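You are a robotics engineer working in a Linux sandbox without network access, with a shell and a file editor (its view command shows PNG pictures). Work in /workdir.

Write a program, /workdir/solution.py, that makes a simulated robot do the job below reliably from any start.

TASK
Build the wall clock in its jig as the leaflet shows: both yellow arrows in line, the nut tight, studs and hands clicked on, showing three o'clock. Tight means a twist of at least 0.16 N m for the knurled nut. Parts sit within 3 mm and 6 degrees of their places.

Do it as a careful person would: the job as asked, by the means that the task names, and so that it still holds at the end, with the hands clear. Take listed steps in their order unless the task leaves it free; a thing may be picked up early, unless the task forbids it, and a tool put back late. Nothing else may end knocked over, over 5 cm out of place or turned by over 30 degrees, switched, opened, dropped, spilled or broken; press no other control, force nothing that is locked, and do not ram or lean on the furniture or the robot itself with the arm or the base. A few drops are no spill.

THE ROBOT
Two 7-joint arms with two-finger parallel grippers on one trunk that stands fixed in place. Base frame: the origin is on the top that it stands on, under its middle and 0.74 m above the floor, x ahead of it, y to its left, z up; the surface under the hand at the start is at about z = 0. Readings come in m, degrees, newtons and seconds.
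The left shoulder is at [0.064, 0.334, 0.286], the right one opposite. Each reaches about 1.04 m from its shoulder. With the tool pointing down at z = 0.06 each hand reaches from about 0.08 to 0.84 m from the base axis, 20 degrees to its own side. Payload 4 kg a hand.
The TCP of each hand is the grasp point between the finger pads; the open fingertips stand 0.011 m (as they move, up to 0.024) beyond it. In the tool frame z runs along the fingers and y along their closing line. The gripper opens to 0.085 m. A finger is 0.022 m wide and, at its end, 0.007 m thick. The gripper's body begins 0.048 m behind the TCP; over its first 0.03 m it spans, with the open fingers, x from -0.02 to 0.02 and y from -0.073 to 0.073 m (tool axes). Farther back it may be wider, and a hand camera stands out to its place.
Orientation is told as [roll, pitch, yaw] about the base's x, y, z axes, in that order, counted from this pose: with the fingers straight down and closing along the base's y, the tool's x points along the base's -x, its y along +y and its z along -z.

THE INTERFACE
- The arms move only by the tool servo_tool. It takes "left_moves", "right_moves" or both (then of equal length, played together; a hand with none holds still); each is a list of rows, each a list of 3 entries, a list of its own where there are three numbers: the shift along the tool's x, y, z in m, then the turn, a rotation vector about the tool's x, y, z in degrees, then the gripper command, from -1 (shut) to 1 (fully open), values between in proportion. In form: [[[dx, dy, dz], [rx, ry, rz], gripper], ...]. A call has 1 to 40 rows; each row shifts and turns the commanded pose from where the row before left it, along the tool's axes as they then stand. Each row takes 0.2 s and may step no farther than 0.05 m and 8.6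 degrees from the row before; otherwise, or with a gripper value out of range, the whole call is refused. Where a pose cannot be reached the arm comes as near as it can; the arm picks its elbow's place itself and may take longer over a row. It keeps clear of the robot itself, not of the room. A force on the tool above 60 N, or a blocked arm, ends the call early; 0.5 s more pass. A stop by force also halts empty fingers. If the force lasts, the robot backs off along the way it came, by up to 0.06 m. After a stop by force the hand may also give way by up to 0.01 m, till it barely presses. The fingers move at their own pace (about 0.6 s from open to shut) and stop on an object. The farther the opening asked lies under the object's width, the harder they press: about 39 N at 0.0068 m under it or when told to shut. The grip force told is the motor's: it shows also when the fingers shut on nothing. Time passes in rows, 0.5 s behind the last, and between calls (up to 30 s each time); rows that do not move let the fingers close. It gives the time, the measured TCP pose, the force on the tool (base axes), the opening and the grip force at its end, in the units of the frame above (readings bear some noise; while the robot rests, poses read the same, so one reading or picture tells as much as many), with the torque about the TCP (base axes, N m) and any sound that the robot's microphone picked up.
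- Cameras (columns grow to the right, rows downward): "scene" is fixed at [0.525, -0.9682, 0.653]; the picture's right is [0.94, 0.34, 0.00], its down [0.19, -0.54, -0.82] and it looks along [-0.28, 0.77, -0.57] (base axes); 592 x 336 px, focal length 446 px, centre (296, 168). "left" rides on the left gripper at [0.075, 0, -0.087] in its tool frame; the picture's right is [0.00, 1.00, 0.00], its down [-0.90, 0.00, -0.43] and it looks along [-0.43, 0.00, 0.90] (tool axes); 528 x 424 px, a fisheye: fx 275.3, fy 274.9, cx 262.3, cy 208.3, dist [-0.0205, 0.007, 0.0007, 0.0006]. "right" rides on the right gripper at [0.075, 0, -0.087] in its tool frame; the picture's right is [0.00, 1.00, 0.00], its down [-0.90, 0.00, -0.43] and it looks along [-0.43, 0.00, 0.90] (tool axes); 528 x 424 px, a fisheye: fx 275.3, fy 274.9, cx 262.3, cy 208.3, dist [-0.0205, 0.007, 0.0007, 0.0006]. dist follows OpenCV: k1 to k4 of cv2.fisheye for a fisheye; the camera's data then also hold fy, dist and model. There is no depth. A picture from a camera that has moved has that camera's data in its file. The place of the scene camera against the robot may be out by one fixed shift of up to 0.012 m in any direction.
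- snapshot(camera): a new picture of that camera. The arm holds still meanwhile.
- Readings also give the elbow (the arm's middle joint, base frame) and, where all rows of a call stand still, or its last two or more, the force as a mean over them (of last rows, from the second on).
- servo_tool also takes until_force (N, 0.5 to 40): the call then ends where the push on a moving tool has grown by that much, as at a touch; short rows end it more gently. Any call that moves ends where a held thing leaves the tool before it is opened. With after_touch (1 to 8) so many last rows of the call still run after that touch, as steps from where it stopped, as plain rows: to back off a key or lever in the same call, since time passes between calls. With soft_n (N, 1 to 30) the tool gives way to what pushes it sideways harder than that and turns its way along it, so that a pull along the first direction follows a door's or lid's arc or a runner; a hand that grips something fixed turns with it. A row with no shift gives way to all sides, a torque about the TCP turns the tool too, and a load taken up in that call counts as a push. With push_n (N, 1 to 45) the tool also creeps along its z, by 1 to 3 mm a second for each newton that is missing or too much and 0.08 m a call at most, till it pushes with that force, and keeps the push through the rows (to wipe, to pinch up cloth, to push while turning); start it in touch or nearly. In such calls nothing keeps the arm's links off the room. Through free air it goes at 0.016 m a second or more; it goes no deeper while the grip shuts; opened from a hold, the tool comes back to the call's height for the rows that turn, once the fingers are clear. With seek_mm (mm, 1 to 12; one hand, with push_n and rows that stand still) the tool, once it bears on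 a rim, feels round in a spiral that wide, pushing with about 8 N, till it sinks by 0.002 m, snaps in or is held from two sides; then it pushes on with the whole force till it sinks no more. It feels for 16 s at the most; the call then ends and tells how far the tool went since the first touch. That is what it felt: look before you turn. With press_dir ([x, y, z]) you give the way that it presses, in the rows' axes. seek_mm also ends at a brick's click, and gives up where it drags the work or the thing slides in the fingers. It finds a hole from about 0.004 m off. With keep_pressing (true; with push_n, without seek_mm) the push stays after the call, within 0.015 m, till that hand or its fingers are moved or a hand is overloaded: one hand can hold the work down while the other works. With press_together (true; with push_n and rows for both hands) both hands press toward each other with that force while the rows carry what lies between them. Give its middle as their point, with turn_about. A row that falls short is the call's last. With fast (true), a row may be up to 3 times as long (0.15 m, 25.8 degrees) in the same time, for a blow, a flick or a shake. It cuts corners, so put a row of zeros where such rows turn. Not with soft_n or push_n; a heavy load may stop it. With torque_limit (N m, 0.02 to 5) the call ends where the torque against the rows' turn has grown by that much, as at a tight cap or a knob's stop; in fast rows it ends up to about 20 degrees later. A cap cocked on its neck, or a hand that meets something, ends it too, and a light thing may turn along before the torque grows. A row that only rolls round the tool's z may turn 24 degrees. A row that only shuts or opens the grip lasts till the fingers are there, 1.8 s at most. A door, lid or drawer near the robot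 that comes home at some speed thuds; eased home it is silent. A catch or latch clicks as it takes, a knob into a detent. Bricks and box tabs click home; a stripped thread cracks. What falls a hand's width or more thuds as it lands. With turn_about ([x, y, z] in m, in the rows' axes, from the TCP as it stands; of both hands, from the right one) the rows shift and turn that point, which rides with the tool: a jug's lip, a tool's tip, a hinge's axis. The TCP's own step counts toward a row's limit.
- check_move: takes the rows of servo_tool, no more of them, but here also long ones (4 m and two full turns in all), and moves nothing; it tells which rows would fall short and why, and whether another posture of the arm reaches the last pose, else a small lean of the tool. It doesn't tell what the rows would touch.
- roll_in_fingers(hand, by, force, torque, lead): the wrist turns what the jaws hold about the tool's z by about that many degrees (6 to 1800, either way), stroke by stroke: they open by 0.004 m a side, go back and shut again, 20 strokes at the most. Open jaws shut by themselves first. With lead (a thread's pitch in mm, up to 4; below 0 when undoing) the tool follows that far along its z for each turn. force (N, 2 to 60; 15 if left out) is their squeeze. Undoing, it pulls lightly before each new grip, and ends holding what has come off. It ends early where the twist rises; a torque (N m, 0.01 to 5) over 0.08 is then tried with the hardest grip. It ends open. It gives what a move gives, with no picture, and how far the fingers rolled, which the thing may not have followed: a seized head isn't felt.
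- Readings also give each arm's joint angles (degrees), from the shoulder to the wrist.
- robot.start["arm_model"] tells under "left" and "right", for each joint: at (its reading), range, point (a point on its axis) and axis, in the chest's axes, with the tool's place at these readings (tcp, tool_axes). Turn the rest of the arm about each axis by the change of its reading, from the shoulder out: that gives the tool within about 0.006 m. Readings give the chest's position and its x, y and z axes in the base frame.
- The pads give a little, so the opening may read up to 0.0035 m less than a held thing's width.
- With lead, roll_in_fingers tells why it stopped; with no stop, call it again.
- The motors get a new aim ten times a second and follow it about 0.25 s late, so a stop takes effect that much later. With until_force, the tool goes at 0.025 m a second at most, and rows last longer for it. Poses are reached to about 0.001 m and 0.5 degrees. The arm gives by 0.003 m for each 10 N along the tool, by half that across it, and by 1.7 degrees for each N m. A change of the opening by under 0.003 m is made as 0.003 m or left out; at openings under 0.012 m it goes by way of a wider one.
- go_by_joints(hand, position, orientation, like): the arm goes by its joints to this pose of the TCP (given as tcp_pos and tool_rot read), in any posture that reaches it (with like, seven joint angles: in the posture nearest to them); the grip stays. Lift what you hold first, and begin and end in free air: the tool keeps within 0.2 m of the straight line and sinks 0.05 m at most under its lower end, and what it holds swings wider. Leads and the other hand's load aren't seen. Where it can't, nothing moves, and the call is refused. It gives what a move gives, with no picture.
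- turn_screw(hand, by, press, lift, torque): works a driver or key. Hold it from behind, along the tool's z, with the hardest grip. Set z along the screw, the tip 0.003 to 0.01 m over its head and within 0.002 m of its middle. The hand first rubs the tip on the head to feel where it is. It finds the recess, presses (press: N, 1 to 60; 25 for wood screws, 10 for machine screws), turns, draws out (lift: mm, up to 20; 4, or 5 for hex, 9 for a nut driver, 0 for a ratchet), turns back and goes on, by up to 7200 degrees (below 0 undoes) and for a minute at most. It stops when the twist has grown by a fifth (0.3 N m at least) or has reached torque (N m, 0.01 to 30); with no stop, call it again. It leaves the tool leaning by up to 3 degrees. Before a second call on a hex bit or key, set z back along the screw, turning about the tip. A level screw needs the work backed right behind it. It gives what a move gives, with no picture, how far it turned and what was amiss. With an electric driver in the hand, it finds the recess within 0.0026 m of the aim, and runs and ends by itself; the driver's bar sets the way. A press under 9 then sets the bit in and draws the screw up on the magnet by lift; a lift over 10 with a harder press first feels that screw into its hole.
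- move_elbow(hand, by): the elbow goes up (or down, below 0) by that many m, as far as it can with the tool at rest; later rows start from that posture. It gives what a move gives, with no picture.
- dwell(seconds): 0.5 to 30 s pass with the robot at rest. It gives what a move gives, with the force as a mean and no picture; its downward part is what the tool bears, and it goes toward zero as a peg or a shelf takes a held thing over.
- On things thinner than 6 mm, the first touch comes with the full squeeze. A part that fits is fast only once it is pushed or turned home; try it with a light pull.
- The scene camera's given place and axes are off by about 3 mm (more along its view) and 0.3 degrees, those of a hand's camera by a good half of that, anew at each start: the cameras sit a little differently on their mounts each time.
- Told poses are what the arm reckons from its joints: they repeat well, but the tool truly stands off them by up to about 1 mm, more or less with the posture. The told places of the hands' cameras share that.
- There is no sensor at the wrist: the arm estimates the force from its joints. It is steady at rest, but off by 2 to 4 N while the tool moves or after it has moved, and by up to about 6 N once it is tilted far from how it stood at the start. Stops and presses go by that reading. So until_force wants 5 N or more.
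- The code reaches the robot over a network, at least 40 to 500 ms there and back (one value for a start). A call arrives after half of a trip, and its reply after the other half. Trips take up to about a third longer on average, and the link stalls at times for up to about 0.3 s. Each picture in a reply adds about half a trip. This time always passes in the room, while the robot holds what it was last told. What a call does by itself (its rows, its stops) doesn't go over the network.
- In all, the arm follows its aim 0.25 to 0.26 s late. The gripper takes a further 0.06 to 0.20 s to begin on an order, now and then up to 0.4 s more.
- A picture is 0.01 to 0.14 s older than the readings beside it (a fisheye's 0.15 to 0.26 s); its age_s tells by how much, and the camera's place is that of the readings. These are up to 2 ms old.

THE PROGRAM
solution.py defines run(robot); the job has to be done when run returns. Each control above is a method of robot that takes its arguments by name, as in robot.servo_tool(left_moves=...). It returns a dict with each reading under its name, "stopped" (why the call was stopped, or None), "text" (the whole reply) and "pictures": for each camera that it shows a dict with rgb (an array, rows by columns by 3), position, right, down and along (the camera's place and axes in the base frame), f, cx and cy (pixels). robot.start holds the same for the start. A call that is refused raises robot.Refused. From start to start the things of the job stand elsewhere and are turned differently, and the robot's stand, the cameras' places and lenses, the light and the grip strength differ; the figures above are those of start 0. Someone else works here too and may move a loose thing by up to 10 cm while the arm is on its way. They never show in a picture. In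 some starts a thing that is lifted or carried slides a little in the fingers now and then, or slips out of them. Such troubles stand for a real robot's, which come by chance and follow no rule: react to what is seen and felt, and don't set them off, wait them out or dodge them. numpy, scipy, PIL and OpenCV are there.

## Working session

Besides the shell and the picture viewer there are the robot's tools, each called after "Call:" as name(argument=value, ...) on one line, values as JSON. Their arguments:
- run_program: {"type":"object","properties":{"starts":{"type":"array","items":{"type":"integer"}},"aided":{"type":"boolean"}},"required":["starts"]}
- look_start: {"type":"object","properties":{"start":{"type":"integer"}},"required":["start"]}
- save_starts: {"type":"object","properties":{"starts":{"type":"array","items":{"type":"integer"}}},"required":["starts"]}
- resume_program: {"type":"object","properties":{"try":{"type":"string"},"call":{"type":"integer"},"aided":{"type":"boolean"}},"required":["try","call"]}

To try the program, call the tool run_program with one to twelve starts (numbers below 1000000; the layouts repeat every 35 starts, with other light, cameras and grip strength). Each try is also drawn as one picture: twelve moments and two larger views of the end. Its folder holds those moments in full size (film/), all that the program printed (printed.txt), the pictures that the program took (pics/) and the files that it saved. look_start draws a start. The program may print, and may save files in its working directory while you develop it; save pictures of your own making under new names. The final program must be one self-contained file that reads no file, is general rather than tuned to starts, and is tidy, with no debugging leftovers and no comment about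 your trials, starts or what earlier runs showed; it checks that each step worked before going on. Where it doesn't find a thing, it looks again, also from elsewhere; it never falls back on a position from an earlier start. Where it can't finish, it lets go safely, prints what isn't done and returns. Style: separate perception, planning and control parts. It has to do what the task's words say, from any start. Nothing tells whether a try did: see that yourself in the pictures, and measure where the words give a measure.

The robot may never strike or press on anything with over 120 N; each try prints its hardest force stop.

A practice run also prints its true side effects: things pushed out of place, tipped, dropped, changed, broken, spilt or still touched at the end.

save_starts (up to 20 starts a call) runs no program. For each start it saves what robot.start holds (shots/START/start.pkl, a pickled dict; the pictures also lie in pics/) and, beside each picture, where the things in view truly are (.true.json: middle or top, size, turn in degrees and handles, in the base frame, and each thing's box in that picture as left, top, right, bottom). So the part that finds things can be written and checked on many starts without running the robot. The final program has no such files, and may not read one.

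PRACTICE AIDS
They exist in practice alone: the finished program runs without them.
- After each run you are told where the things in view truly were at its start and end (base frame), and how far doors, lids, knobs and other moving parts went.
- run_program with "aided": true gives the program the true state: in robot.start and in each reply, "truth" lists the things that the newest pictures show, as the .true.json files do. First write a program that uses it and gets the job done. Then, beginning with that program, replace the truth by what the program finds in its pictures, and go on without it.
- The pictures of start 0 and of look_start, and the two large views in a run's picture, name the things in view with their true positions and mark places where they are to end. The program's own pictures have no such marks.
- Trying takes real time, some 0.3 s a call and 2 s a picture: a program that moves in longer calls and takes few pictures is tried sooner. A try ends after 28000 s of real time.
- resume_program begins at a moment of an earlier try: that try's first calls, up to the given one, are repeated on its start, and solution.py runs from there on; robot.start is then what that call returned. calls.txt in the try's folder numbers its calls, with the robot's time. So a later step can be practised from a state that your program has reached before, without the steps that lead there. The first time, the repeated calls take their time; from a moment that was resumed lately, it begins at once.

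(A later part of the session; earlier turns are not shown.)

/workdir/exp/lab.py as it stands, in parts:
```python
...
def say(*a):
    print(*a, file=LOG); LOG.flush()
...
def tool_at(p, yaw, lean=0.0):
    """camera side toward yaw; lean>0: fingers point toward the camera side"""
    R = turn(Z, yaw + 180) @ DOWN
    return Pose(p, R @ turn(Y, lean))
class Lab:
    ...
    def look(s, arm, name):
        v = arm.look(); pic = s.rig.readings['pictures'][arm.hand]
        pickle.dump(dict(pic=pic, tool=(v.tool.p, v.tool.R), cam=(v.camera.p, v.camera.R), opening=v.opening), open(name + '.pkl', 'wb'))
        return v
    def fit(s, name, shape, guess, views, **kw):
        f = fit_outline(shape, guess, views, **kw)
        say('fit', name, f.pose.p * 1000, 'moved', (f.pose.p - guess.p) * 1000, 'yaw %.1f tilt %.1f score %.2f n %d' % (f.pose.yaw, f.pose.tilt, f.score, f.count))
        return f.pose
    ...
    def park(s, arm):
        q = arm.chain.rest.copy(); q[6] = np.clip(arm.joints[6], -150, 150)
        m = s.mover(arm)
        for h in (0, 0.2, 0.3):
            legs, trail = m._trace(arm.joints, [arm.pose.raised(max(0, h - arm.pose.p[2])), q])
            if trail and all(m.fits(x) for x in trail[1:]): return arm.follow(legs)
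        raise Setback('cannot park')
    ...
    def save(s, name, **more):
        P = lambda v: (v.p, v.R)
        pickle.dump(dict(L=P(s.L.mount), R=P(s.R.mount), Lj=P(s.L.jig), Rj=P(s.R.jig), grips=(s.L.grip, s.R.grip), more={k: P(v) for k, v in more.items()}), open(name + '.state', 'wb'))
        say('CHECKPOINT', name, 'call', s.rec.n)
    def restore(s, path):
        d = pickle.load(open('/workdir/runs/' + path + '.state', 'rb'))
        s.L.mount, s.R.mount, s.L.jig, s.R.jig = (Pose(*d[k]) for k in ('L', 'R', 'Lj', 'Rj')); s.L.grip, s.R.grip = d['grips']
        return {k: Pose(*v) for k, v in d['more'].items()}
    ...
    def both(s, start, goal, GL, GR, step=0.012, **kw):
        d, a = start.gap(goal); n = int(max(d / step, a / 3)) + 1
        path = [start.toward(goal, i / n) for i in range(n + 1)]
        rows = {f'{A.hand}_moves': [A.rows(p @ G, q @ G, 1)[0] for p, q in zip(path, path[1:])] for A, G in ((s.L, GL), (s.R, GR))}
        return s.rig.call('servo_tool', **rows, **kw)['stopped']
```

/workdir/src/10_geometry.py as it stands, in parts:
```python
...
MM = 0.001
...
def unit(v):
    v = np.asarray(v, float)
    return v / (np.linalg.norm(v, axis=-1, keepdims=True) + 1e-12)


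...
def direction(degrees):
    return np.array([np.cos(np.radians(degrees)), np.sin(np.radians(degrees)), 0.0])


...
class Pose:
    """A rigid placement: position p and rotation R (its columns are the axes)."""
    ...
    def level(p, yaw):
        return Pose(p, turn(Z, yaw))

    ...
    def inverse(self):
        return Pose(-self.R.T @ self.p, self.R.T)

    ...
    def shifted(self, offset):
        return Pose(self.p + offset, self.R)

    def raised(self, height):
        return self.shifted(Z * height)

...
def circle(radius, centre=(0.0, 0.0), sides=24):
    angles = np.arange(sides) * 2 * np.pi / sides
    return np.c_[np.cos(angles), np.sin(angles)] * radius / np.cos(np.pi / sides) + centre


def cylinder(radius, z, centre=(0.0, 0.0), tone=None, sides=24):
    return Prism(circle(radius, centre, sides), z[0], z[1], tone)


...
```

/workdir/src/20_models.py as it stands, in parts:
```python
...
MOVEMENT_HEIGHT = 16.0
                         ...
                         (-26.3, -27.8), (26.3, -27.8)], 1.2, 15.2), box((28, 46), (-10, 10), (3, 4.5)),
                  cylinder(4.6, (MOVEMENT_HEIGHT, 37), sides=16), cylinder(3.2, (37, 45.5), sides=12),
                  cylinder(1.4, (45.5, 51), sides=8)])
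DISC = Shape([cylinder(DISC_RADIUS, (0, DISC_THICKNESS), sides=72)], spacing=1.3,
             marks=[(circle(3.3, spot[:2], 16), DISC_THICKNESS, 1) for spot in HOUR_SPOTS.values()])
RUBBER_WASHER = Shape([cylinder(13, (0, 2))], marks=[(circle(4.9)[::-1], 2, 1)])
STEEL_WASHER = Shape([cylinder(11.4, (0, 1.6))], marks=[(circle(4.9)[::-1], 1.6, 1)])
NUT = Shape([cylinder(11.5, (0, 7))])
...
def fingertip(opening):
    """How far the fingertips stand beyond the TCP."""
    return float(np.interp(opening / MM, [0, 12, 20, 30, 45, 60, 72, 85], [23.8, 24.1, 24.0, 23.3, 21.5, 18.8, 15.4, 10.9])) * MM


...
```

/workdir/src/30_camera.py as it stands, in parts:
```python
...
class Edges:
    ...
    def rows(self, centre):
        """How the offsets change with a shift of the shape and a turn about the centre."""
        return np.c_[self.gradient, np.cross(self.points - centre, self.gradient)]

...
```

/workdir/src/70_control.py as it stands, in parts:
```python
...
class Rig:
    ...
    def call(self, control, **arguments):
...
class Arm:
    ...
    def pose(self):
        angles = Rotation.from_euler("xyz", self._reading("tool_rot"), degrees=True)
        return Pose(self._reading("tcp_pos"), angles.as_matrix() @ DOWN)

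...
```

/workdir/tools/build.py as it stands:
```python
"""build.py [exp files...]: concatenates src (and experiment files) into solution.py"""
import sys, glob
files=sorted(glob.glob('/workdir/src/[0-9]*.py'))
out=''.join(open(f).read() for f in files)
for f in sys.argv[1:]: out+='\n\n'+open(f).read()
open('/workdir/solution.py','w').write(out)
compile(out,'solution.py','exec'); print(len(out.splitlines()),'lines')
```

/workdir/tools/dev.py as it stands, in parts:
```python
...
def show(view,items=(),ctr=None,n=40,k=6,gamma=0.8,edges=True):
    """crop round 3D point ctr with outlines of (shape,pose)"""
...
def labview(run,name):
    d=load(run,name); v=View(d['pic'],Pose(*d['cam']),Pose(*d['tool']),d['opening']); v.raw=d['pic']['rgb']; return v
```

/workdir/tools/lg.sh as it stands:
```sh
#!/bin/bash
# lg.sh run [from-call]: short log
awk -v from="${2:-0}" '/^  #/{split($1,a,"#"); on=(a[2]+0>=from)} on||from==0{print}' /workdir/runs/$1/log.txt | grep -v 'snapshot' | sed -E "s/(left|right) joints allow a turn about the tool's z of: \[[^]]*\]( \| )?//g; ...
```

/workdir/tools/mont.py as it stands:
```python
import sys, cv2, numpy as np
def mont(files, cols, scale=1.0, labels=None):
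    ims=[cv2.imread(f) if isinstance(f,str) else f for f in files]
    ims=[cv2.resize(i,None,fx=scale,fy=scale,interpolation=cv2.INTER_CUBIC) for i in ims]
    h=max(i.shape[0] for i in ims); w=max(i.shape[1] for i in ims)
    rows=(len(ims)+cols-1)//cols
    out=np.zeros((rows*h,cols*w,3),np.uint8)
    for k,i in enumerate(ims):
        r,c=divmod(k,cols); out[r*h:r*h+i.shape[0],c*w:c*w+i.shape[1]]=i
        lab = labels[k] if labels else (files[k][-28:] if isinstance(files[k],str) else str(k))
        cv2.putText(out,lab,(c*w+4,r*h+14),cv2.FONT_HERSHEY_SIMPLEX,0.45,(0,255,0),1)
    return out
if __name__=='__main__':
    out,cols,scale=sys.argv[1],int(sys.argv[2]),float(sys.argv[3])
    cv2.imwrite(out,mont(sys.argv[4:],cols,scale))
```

```bash
cd /workdir; tools/lg.sh 012_start0 | grep -v '^ #'; tools/lg.sh 012_start0 28 400| grep '#' ;  cat > /tmp/a.py <<'E'
exec(open('/workdir/tools/dev.py').read())
ims=[]
for n in ['rubdown','discseen','discgrip','disclift','discover','discoverR']:
    v=labview('012_start0',n); ims.append(v.raw[...,::-1].copy())
cv2.imwrite('v/a.png',mont(ims,3))
E
python3 /tmp/a.py
```

```text
TOUCH pin 90.4 w 0.0
TOUCH sleeve 83.1 w 0.0033
TOUCH bush 74.3 w 0.0084
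TOUCH washer 57.60000000000001 w 0.0141
go right [ 450. -200. 150.] LLL plan 0.03
go left [112.83 74.68 129.8 ] LJJL plan 0.07
go right [315.77 56.92 129.8 ] LLL plan 0.02
fit disc [214.66 65.87 50.17] moved [0.36 0.07 0.17] yaw 70.2 tilt 0.0 score 0.85 n 393
CHECKPOINT atdisc call 34
fit disc gripped [215.02 65.82 50.21] moved [ 0.36 -0.05 0.03] yaw 69.8 tilt 0.1 score 0.91 n 347
fit disc lifted [215.31 65.62 69.81] moved [-0.01 0.1 0.21] yaw 69.8 tilt 0.4 score 0.91 n 345
fit disc over [ 322.2 -129.03 105.14] moved [-0.03 -0.53 0.43] yaw 44.4 tilt 1.1 score 0.38 n 347
CHECKPOINT discover call 43
 #28 go_by_joints {} t=175.7 l n=0 p=[113. 74.7 129.5] r=[-0.1, -0.1, 174.7] F=[-0.2, -0.9, 0.5] M=[0.05, -0.32, 0.0] w=0.06 g=0.1 
 #29 {} t=178.6 r n=11 p=[315.2 57.3 129.7] r=[0.0, 0.1, 174.9] F=[1.3, -1.3, -0.1] M=[0.06, 0.24, -0.09] w=0.0609 g=0.0 
 #31 {} t=179.9 l n=2 p=[113. 74.8 90. ] r=[-0.1, -0.1, 175.3] F=[1.0, 2.2, 0.4] M=[-0.59, -0.23, 0.16] w=0.06 g=0.1 
 #32 {'until_force': 8} t=182.0 l n=7 p=[112.9 75.3 69.8] r=[0.4, 0.1, 174.8] F=[0.8, 0.6, 1.8] M=[-0.28, -0.06, 0.13] w=0.06 g=0.0 
 #33 {} t=183.1 r n=2 p=[316.7 57.3 90.1] r=[0.1, -0.1, 175.0] F=[0.9, -2.7, 1.2] M=[0.16, 0.31, 0.0] w=0.0609 g=0.0 
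 #34 {'until_force': 8} t=185.1 r n=7 p=[315.4 57.5 69.4] r=[0.1, -0.1, 175.0] F=[1.6, -2.1, 2.3] M=[0.18, 0.42, -0.16] w=0.0609 g=0.1 
 #35 {} t=186.6 l n=4 p=[117.9 74. 69.8] r=[0.0, 0.3, 175.1] F=[0.4, -0.1, 0.1] M=[-0.26, -0.01, 0.23] w=0.06 g=0.2 r n=4 p=[311. 57.2 70.3] r=[0.0, -0.1, 175.0] F=[2.0, -2.2, 1.1] M=[0.26, 0.42, -0.02] w=0.0609 g=0.1 
 #36 {} t=188.8 l n=8 p=[119.9 74.2 69.5] r=[-0.5, -0.2, 174.9] F=[-6.2, 2.2, 1.5] M=[-0.67, -0.16, 0.14] w=0.06 g=0.8 r n=8 p=[310.1 57.2 70.1] r=[-0.2, 0.6, 174.9] F=[6.1, -2.3, 1.3] M=[0.23, 0.27, -0.05] w=0.0609 g=0.3 
 #38 {} t=191.0 l n=6 p=[120.2 73.9 88.9] r=[-0.5, -0.2, 174.9] F=[-4.2, 1.2, -3.0] M=[-0.39, -0.1, 0.12] w=0.06 g=0.8 r n=6 p=[310.6 57. 90. ] r=[-0.2, 0.7, 174.8] F=[4.8, -1.2, 0.3] M=[0.15, -0.01, -0.13] w=0.0609 g=0.6 
 #40 {} t=192.5 l n=3 p=[120. 74.6 123.7] r=[-0.5, -0.2, 174.8] F=[-7.6, 0.8, -3.2] M=[-0.23, -0.32, 0.13] w=0.06 g=0.9 r n=3 p=[310.3 57.2 124.9] r=[-0.2, 0.7, 174.7] F=[4.1, -2.5, -0.1] M=[0.26, -0.46, -0.08] w=0.0609 g=0.6 
 #41 {} t=197.0 l n=19 p=[239.8 -80.5 124.5] r=[-0.6, -0.5, 149.7] F=[-2.9, 1.6, -0.3] M=[-0.15, 0.05, 0.01] w=0.06 g=0.0 r n=19 p=[ 405. -176.7 123.6] r=[-0.2, 0.5, 149.9] F=[5.6, -3.7, 0.3] M=[0.13, 0.24, 0.06] w=0.0609 g=0.4 
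```

View /workdir/v/a.png

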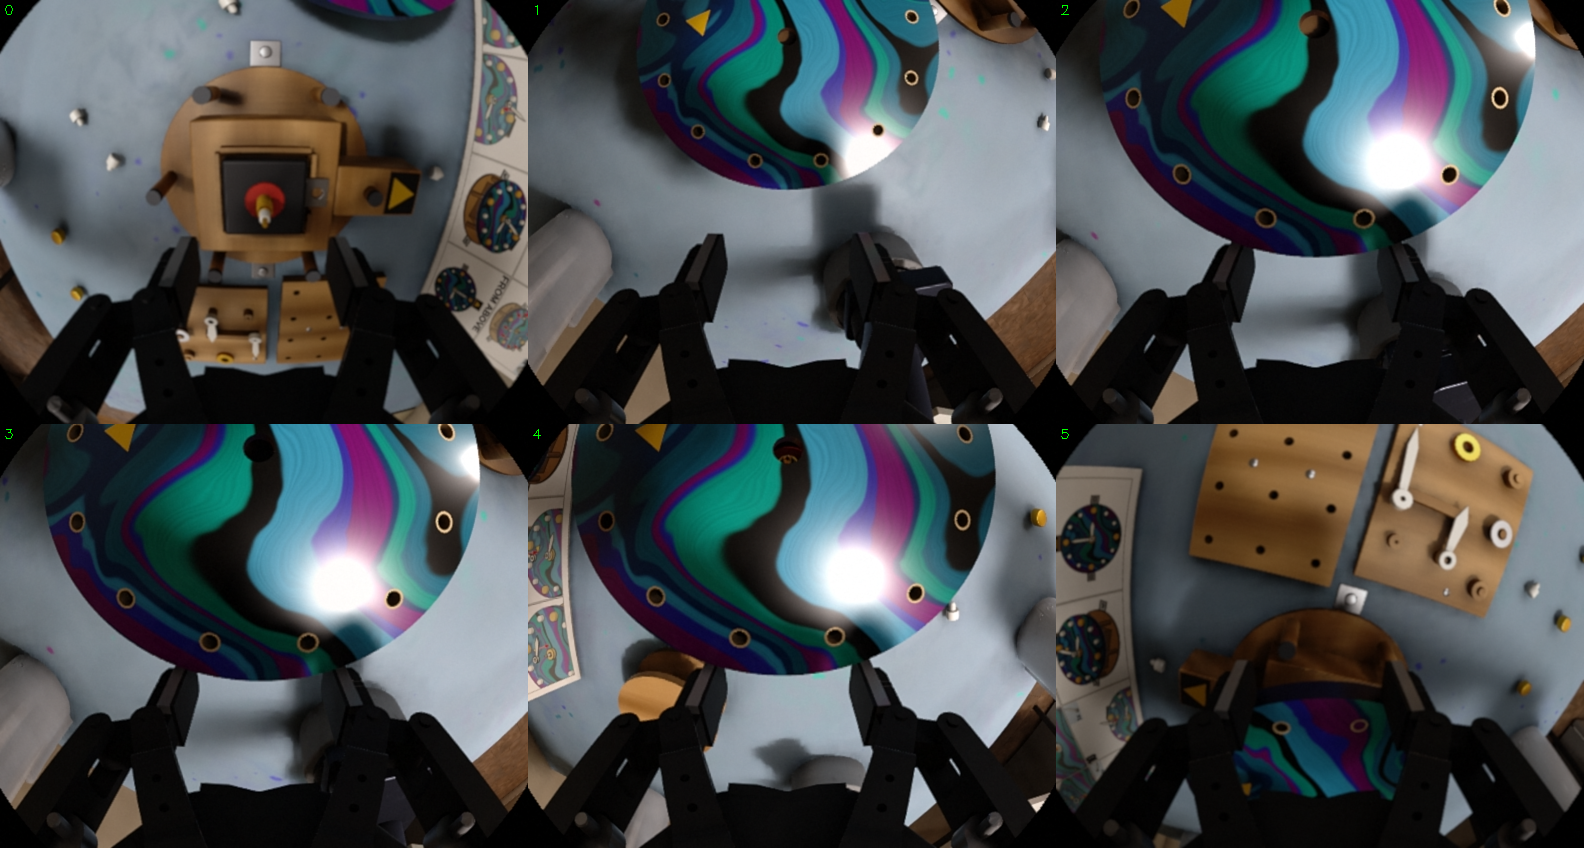

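```bash
cd /workdir; python3 - <<'E'
p='src/20_models.py'; s=open(p).read()
s=s.replace("""cylinder(4.6, (MOVEMENT_HEIGHT, 37), sides=16), cylinder(3.2, (37, 45.5), sides=12),
                  cylinder(1.4, (45.5, 51), sides=8)])""","""cylinder(5, (MOVEMENT_HEIGHT, 35), sides=16), cylinder(3.1, (35, 43.5), sides=12),
                  cylinder(1.4, (43.5, 51), sides=8)])""")
s=s.replace("marks=[(circle(4.9)[::-1], 2, 1)]","marks=[(circle(5.5)[::-1], 2, 1)]").replace("marks=[(circle(4.9)[::-1], 1.6, 1)]","marks=[(circle(5.3)[::-1], 1.6, 1)]")
open(p,'w').write(s)
E
cat > exp/a5.py <<'E'
def run(robot):
    b = Lab(robot); L, R = b.L, b.R
    st = b.restore('012_start0/atdisc'); mov = st['mov']; D0 = st['D0']
    try:
        c = (mov.p + L.jig.p - R.jig.p) * [1, 1, 0]
        def grips(D, phi, w, gap):
            r = np.sqrt(0.09 ** 2 - (w / 2) ** 2) + 0.011 + gap; z = Z * (0.001 + fingertip(w))
            return [D.inverse() @ tool_at(D.p + direction(phi) * r + z, phi + 180), D.inverse() @ tool_at(D.p - direction(phi) * r + z, phi + 180)]
        w = 0.06; phi = 175
        G = grips(D0, phi, w, -0.007)
        b.rig.call('servo_tool', left_moves=L.rows(L.pose, D0 @ G[0], 10), right_moves=R.rows(R.pose, D0 @ G[1], 10))
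        def see(name, guess):
            return b.fit(name, DISC, guess, [b.look(L, name)], shift=(3, 3, 3), swing=(2, 2, 2), reaches=(6, 4, 3, 2, 1.5, 1.5))
        D1 = see('discgrip', D0)
        GL, GR = D1.inverse() @ L.pose, D1.inverse() @ R.pose
        b.both(D1, D1.raised(0.055), GL, GR, step=0.008)
        D2 = Pose.level(c + Z * 0.105, L.jig.yaw)
        b.both(D1.raised(0.055), D2, GL, GR)
        D = see('discover', L.pose @ GL.inverse())
        for off in ((1.5, 0), (0, -1), (0, 0)):
            GL, GR = D.inverse() @ L.pose, D.inverse() @ R.pose
            T = Pose.level(c + np.array([*off, 74]) * MM, L.jig.yaw)
            b.both(D, T, GL, GR, step=0.006); D = see(f'dischover{off[0]}{off[1]}', L.pose @ GL.inverse())
            GL, GR = D.inverse() @ L.pose, D.inverse() @ R.pose
            b.both(D, T.raised(-0.026 if off == (0, 0) else -0.014), GL, GR, step=0.002, until_force=6)
            D = see(f'discdown{off[0]}{off[1]}', L.pose @ GL.inverse()); say('TRY', off, (D.p - c) * 1000)
            if off != (0, 0):
                GL, GR = D.inverse() @ L.pose, D.inverse() @ R.pose
                b.both(D, D.raised(0.078 - D.p[2]), GL, GR, step=0.004); D = see('up', L.pose @ GL.inverse())
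        out = unit(L.pose.p - R.pose.p) * [1, 1, 0] * 0.013
        b.rig.call('servo_tool', left_moves=L.rows(L.pose, L.pose.shifted(out), 6), right_moves=R.rows(R.pose, R.pose.shifted(-out), 6))
        b.rig.call('servo_tool', left_moves=L.rows(L.pose, L.pose.raised(0.06), 3), right_moves=R.rows(R.pose, R.pose.raised(0.06), 3))
        D = see('discon', D); b.park(L)
        b.save('discon', mov=mov, D=D)
    except Setback as e:
        say('SETBACK', e)
E
python3 tools/build.py exp/lab.py exp/a5.py
```

```text
1021 lines
```

Call:
resume_program(try="runs/012_start0", call=100, aided=true)

```text
start 0: the program ran to its end; ended at 215 s after 24 calls; force stops 0; side effects: none; picture: runs/013_start0/film.png
truly, at the start (base frame, m): clock movement middle [0.059, -0.157, 0.026], turned -17.0 degrees; rubber washer middle [0.356, -0.302, 0.019], turned -45.0 degrees; poured disc middle [0.214, 0.066, 0.057], turned -20.0 degrees; steel washer middle [0.392, -0.339, 0.019], turned -45.0 degrees; knurled nut middle [0.467, -0.342, 0.012], turned 41.0 degrees; hour hand middle [0.408, -0.296, 0.022], turned -51.0 degrees; minute hand middle [0.471, -0.287, 0.018], turned -135.0 degrees; gold hour stud middle [0.26, -0.408, 0.008], turned -149.0 degrees; white hour stud middle [0.216, -0.215, 0.006], turned -86.0 degrees; white hour stud middle [0.629, -0.381, 0.006], turned 169.0 degrees; gold hour stud middle [0.204, -0.339, 0.008], turned 172.0 degrees; white hour stud middle [0.434, -0.006, 0.006], turned 36.0 degrees; white hour stud middle [0.321, -0.37, 0.006], turned -72.0 degrees; gold hour stud middle [0.687, -0.23, 0.008], turned -142.0 degrees; white hour stud middle [0.691, -0.112, 0.006], turned 11.0 degrees; white hour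 stud middle [0.574, -0.308, 0.006], turned -75.0 degrees
truly, at the end (base frame, m): clock movement middle [0.329, -0.122, 0.066], turned -45.0 degrees; poured disc middle [0.323, -0.129, 0.059], turned -45.0 degrees; steel washer middle [0.392, -0.339, 0.019], turned -45.0 degrees; knurled nut middle [0.467, -0.342, 0.012], turned 41.0 degrees; hour hand middle [0.408, -0.296, 0.022], turned -51.0 degrees; minute hand middle [0.471, -0.287, 0.018], turned -135.0 degrees; gold hour stud middle [0.26, -0.408, 0.008], turned -149.0 degrees; white hour stud middle [0.216, -0.215, 0.006], turned -86.0 degrees; white hour stud middle [0.629, -0.381, 0.006], turned 169.0 degrees; gold hour stud middle [0.204, -0.339, 0.008], turned 172.0 degrees; white hour stud middle [0.434, -0.006, 0.006], turned 36.0 degrees; white hour stud middle [0.321, -0.37, 0.006], turned -72.0 degrees; gold hour stud middle [0.687, -0.23, 0.008], turned -142.0 degrees; white hour stud middle [0.691, -0.112, 0.006], turned 11.0 degrees; white hour stud middle [0.574, -0.308, 0.006], turned -75.0 degrees; gold hour stud middle [0.316, -0.467, 0.008], turned 51.0 degrees
```

```bash
cd /workdir; tools/lg.sh 013_start0 0 300 | sed -E 's/ M=\[[^]]*\]//g; s/ w=\S+ g=\S+//g'; head -3 runs/013_start0/calls.txt;  tail -1 runs/013_start0/calls.txt;  cat > /tmp/a.py <<'E'
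exec(open('/workdir/tools/dev.py').read())
ims=[]
for n in ['dischover1.50','discdown1.50','dischover0-1','discdown0-1','dischover00','discdown00']:
    v=labview('013_start0',n); ims.append(show(v,[],[.3225,-.1287,v.tool.p[2]],n=30,k=8,gamma=0.6))
cv2.imwrite('v/a.png',mont(ims,3))
E
python3 /tmp/a.py
```

```text
 #1 {} t=187.8 l n=10 p=[120.9 74.8 69.6] r=[-0.5, -0.1, 174.7] F=[-12.7, 3.0, 2.8] r n=10 p=[311.4 57.4 71.8] r=[-0.2, 0.8, 174.9] F=[13.5, -4.4, -0.2] 
fit discgrip [215.55 66.32 50.67] moved [0.89 0.45 0.49] yaw 70.0 tilt 1.1 score 0.86 n 348
 #3 {} t=190.2 l n=7 p=[121.3 75.4 124.1] r=[-0.6, -0.1, 174.5] F=[-13.1, 3.3, -2.8] r n=7 p=[311.4 57.2 127.4] r=[-0.1, 0.8, 174.7] F=[13.7, -2.7, -0.7] 
 #4 {} t=194.6 l n=19 p=[240.3 -80.1 125.7] r=[-0.8, -1.5, 149.6] F=[-9.8, 3.8, -0.4] r n=19 p=[ 404.5 -177.3 123.6] r=[-0.1, -0.1, 149.7] F=[8.7, -4.4, -0.1] 
fit discover [ 322.22 -127.97 104.26] moved [ 0.18 -0.37 -0.19] yaw 44.5 tilt 0.5 score 0.85 n 346
 #6 {} t=196.8 l n=6 p=[241.1 -81.7 94.3] r=[-0.6, -1.1, 150.0] F=[-8.6, 4.7, 0.6] r n=6 p=[ 406.3 -177.6 94.4] r=[-0.2, 0.6, 150.3] F=[10.3, -5.1, -0.1] 
fit dischover1.50 [ 323.59 -129.3 73.93] moved [ 0.14 -0.17 0.41] yaw 44.8 tilt 0.1 score 0.91 n 345
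 #8 {'until_force': 6} t=199.1 l n=7 p=[241. -81.5 80.9] r=[-0.8, -1.0, 150.4] F=[-8.2, 2.9, 0.4] r n=7 p=[ 407.2 -176.3 80.5] r=[-0.2, 0.5, 150.5] F=[9.3, -5.0, -0.7] 
fit discdown1.50 [ 323.83 -128.5 60.33] moved [-0.05 -0.02 -0.36] yaw 45.1 tilt 0.2 score 0.91 n 347
TRY (1.5, 0) [ 1.57 0.23 60.33]
 #10 {} t=201.0 l n=5 p=[240.7 -81.4 97.7] r=[-0.8, -1.0, 150.3] F=[-7.8, 2.4, -2.0] r n=5 p=[ 406.4 -176.1 98. ] r=[-0.2, 0.5, 150.5] F=[10.2, -4.8, -1.2] 
fit up [ 323.47 -128.6 77.37] moved [ 0.03 -0.05 0.24] yaw 45.0 tilt 0.2 score 0.92 n 346
 #12 {} t=202.2 l n=1 p=[239.7 -82.8 94.9] r=[-0.3, -0.9, 150.8] F=[-8.5, 4.8, -0.6] r n=1 p=[ 406.4 -176.2 94.5] r=[0.0, 0.1, 151.1] F=[9.7, -4.9, -2.0] 
fit dischover0-1 [ 322.78 -129.31 74.1 ] moved [-0.06 0.12 -0.63] yaw 45.6 tilt 0.4 score 0.91 n 348
 #14 {'until_force': 6} t=204.7 l n=8 p=[239.9 -82.5 80.1] r=[-0.7, -0.8, 150.4] F=[-7.9, 1.3, 1.3] r n=8 p=[ 405.6 -177.2 80.9] r=[-0.4, 0.7, 150.6] F=[9.6, -4.4, -1.5] 
fit discdown0-1 [ 322.78 -129.62 59.97] moved [ 0.03 -0.14 0.51] yaw 45.1 tilt 0.2 score 0.91 n 348
TRY (0, -1) [ 0.51 -0.89 59.97]
 #16 {} t=206.6 l n=5 p=[238.8 -82.7 98.3] r=[-0.7, -0.8, 150.3] F=[-11.1, 3.5, -1.8] r n=5 p=[ 404.6 -177.5 98.4] r=[-0.3, 0.7, 150.5] F=[10.2, -4.9, -1.2] 
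fit up [ 321.57 -129.93 78.03] moved [-0.03 0.04 -0.14] yaw 45.0 tilt 0.1 score 0.91 n 349
 #18 {} t=207.8 l n=1 p=[239.6 -81.4 94.3] r=[-0.7, -0.8, 150.4] F=[-9.1, 3.9, -1.0] r n=1 p=[ 405.7 -176.2 94.5] r=[-0.3, 0.7, 150.6] F=[9.8, -5.7, -0.9] 
fit dischover00 [ 322.45 -128.41 73.77] moved [ 0. 0.07 -0.26] yaw 45.1 tilt 0.1 score 0.91 n 349
 #20 {'until_force': 6} t=211.4 l n=13 p=[239.9 -81.9 72.1] r=[-0.6, -0.7, 150.5] F=[-1.6, 2.3, 1.7] r n=13 p=[ 406.2 -176.2 72.6] r=[-0.4, 0.9, 150.7] F=[2.4, -3.2, 1.4] STOP13
fit discdown00 [ 323.07 -128.79 51.9 ] moved [0.23 0.03 0.16] yaw 45.2 tilt 0.2 score 0.91 n 345
TRY (0, 0) [ 0.81 -0.05 51.9 ]
 #22 {} t=213.5 l n=6 p=[228.4 -75.6 71.7] r=[-0.6, -0.7, 150.5] F=[1.9, 0.5, 0.3] r n=6 p=[ 417.5 -183.3 72.9] r=[-0.4, 0.8, 150.7] F=[-0.2, -2.1, 2.0] 
 #23 {} t=214.8 l n=3 p=[228.6 -75.1 132.3] r=[-0.6, -0.6, 150.6] F=[-0.4, 0.7, -1.0] r n=3 p=[ 417.6 -182.5 133.7] r=[-0.5, 0.9, 150.8] F=[0.4, -1.0, 0.3] 
fit discon [ 323.01 -128.9 51.49] moved [-0.07 -0.11 -0.41] yaw 45.2 tilt 0.1 score 0.83 n 373
SETBACK cannot park
1 2.7 s go_by_joints
2 6.5 s servo_tool
3 6.7 s snapshot
124 214.9 s snapshot
```

View /workdir/v/a.png

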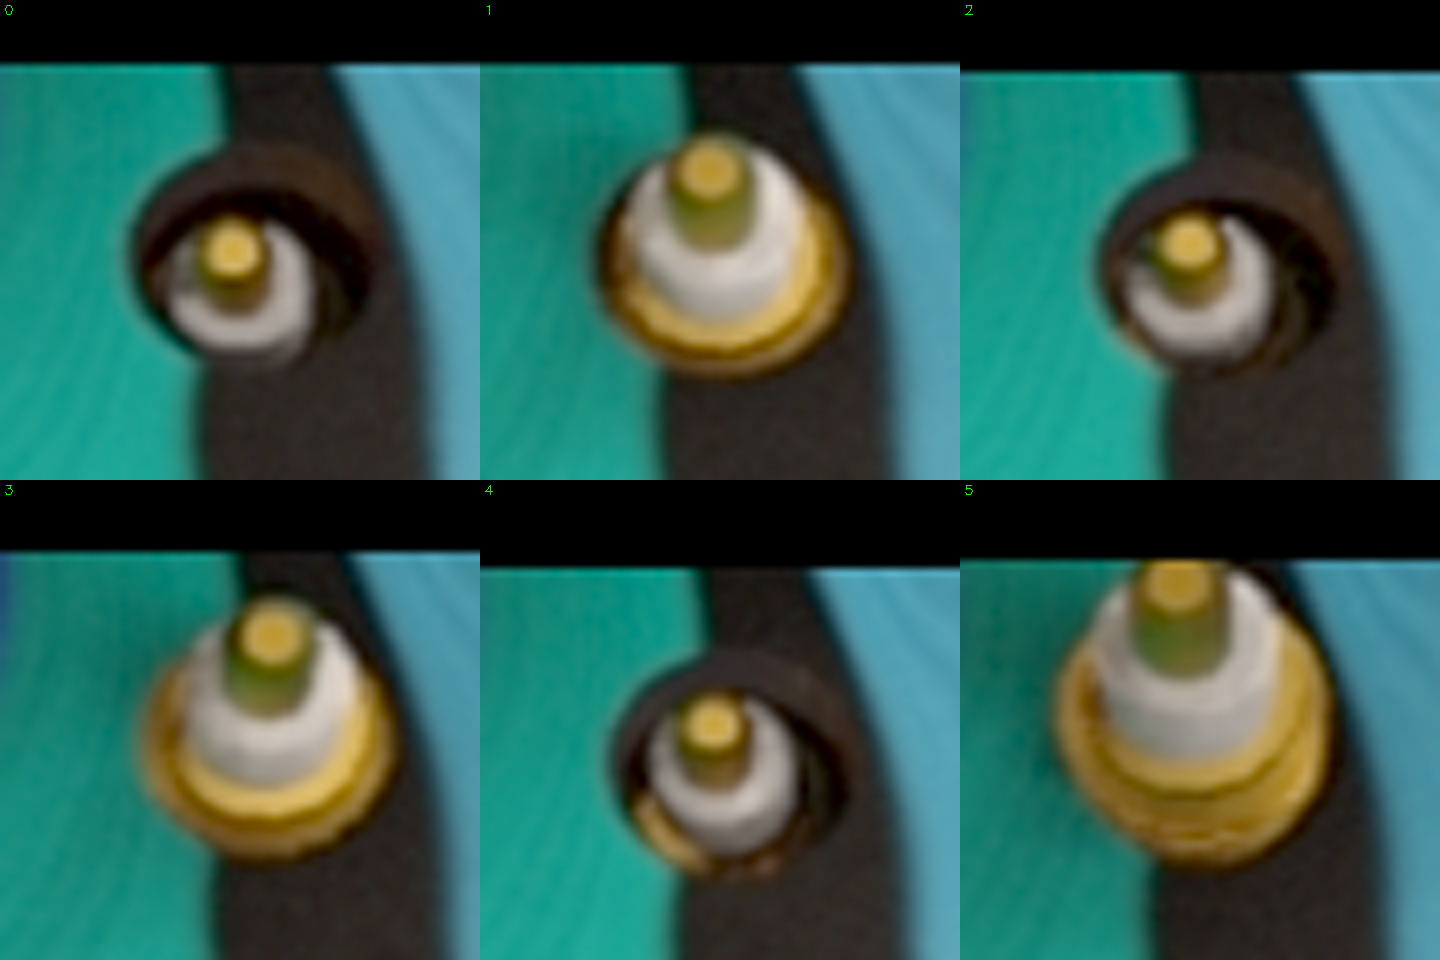

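```bash
cd /workdir; ls; ls runs; wc -l src/*.py exp/*.py tools/*
```

```text
exp
pics
runs
shots
solution.py
src
start0
tools
v
003_start5
004_start0
005_start0
006_start0
007_start0
007_start1
007_start2
007_start3
008_start0
009_start0
010_start0
010_start1
010_start4
010_start5
011_start0
012_start0
013_start0
  245 src/10_geometry.py
  107 src/20_models.py
  171 src/30_camera.py
  228 src/60_kinematics.py
  122 src/70_control.py
   37 exp/a1.py
   26 exp/a2.py
   29 exp/a3.py
   37 exp/a4.py
   36 exp/a5.py
   71 exp/base.py
   15 exp/e1.py
   30 exp/e2.py
   24 exp/e3.py
   17 exp/e4.py
   41 exp/kin.py
  108 exp/lab.py
    7 tools/build.py
   50 tools/dev.py
   37 tools/fake.py
   36 tools/ld.py
    3 tools/lg.sh
   15 tools/mont.py
   17 tools/t2.py
   14 tools/truth.py
 1523 total
```

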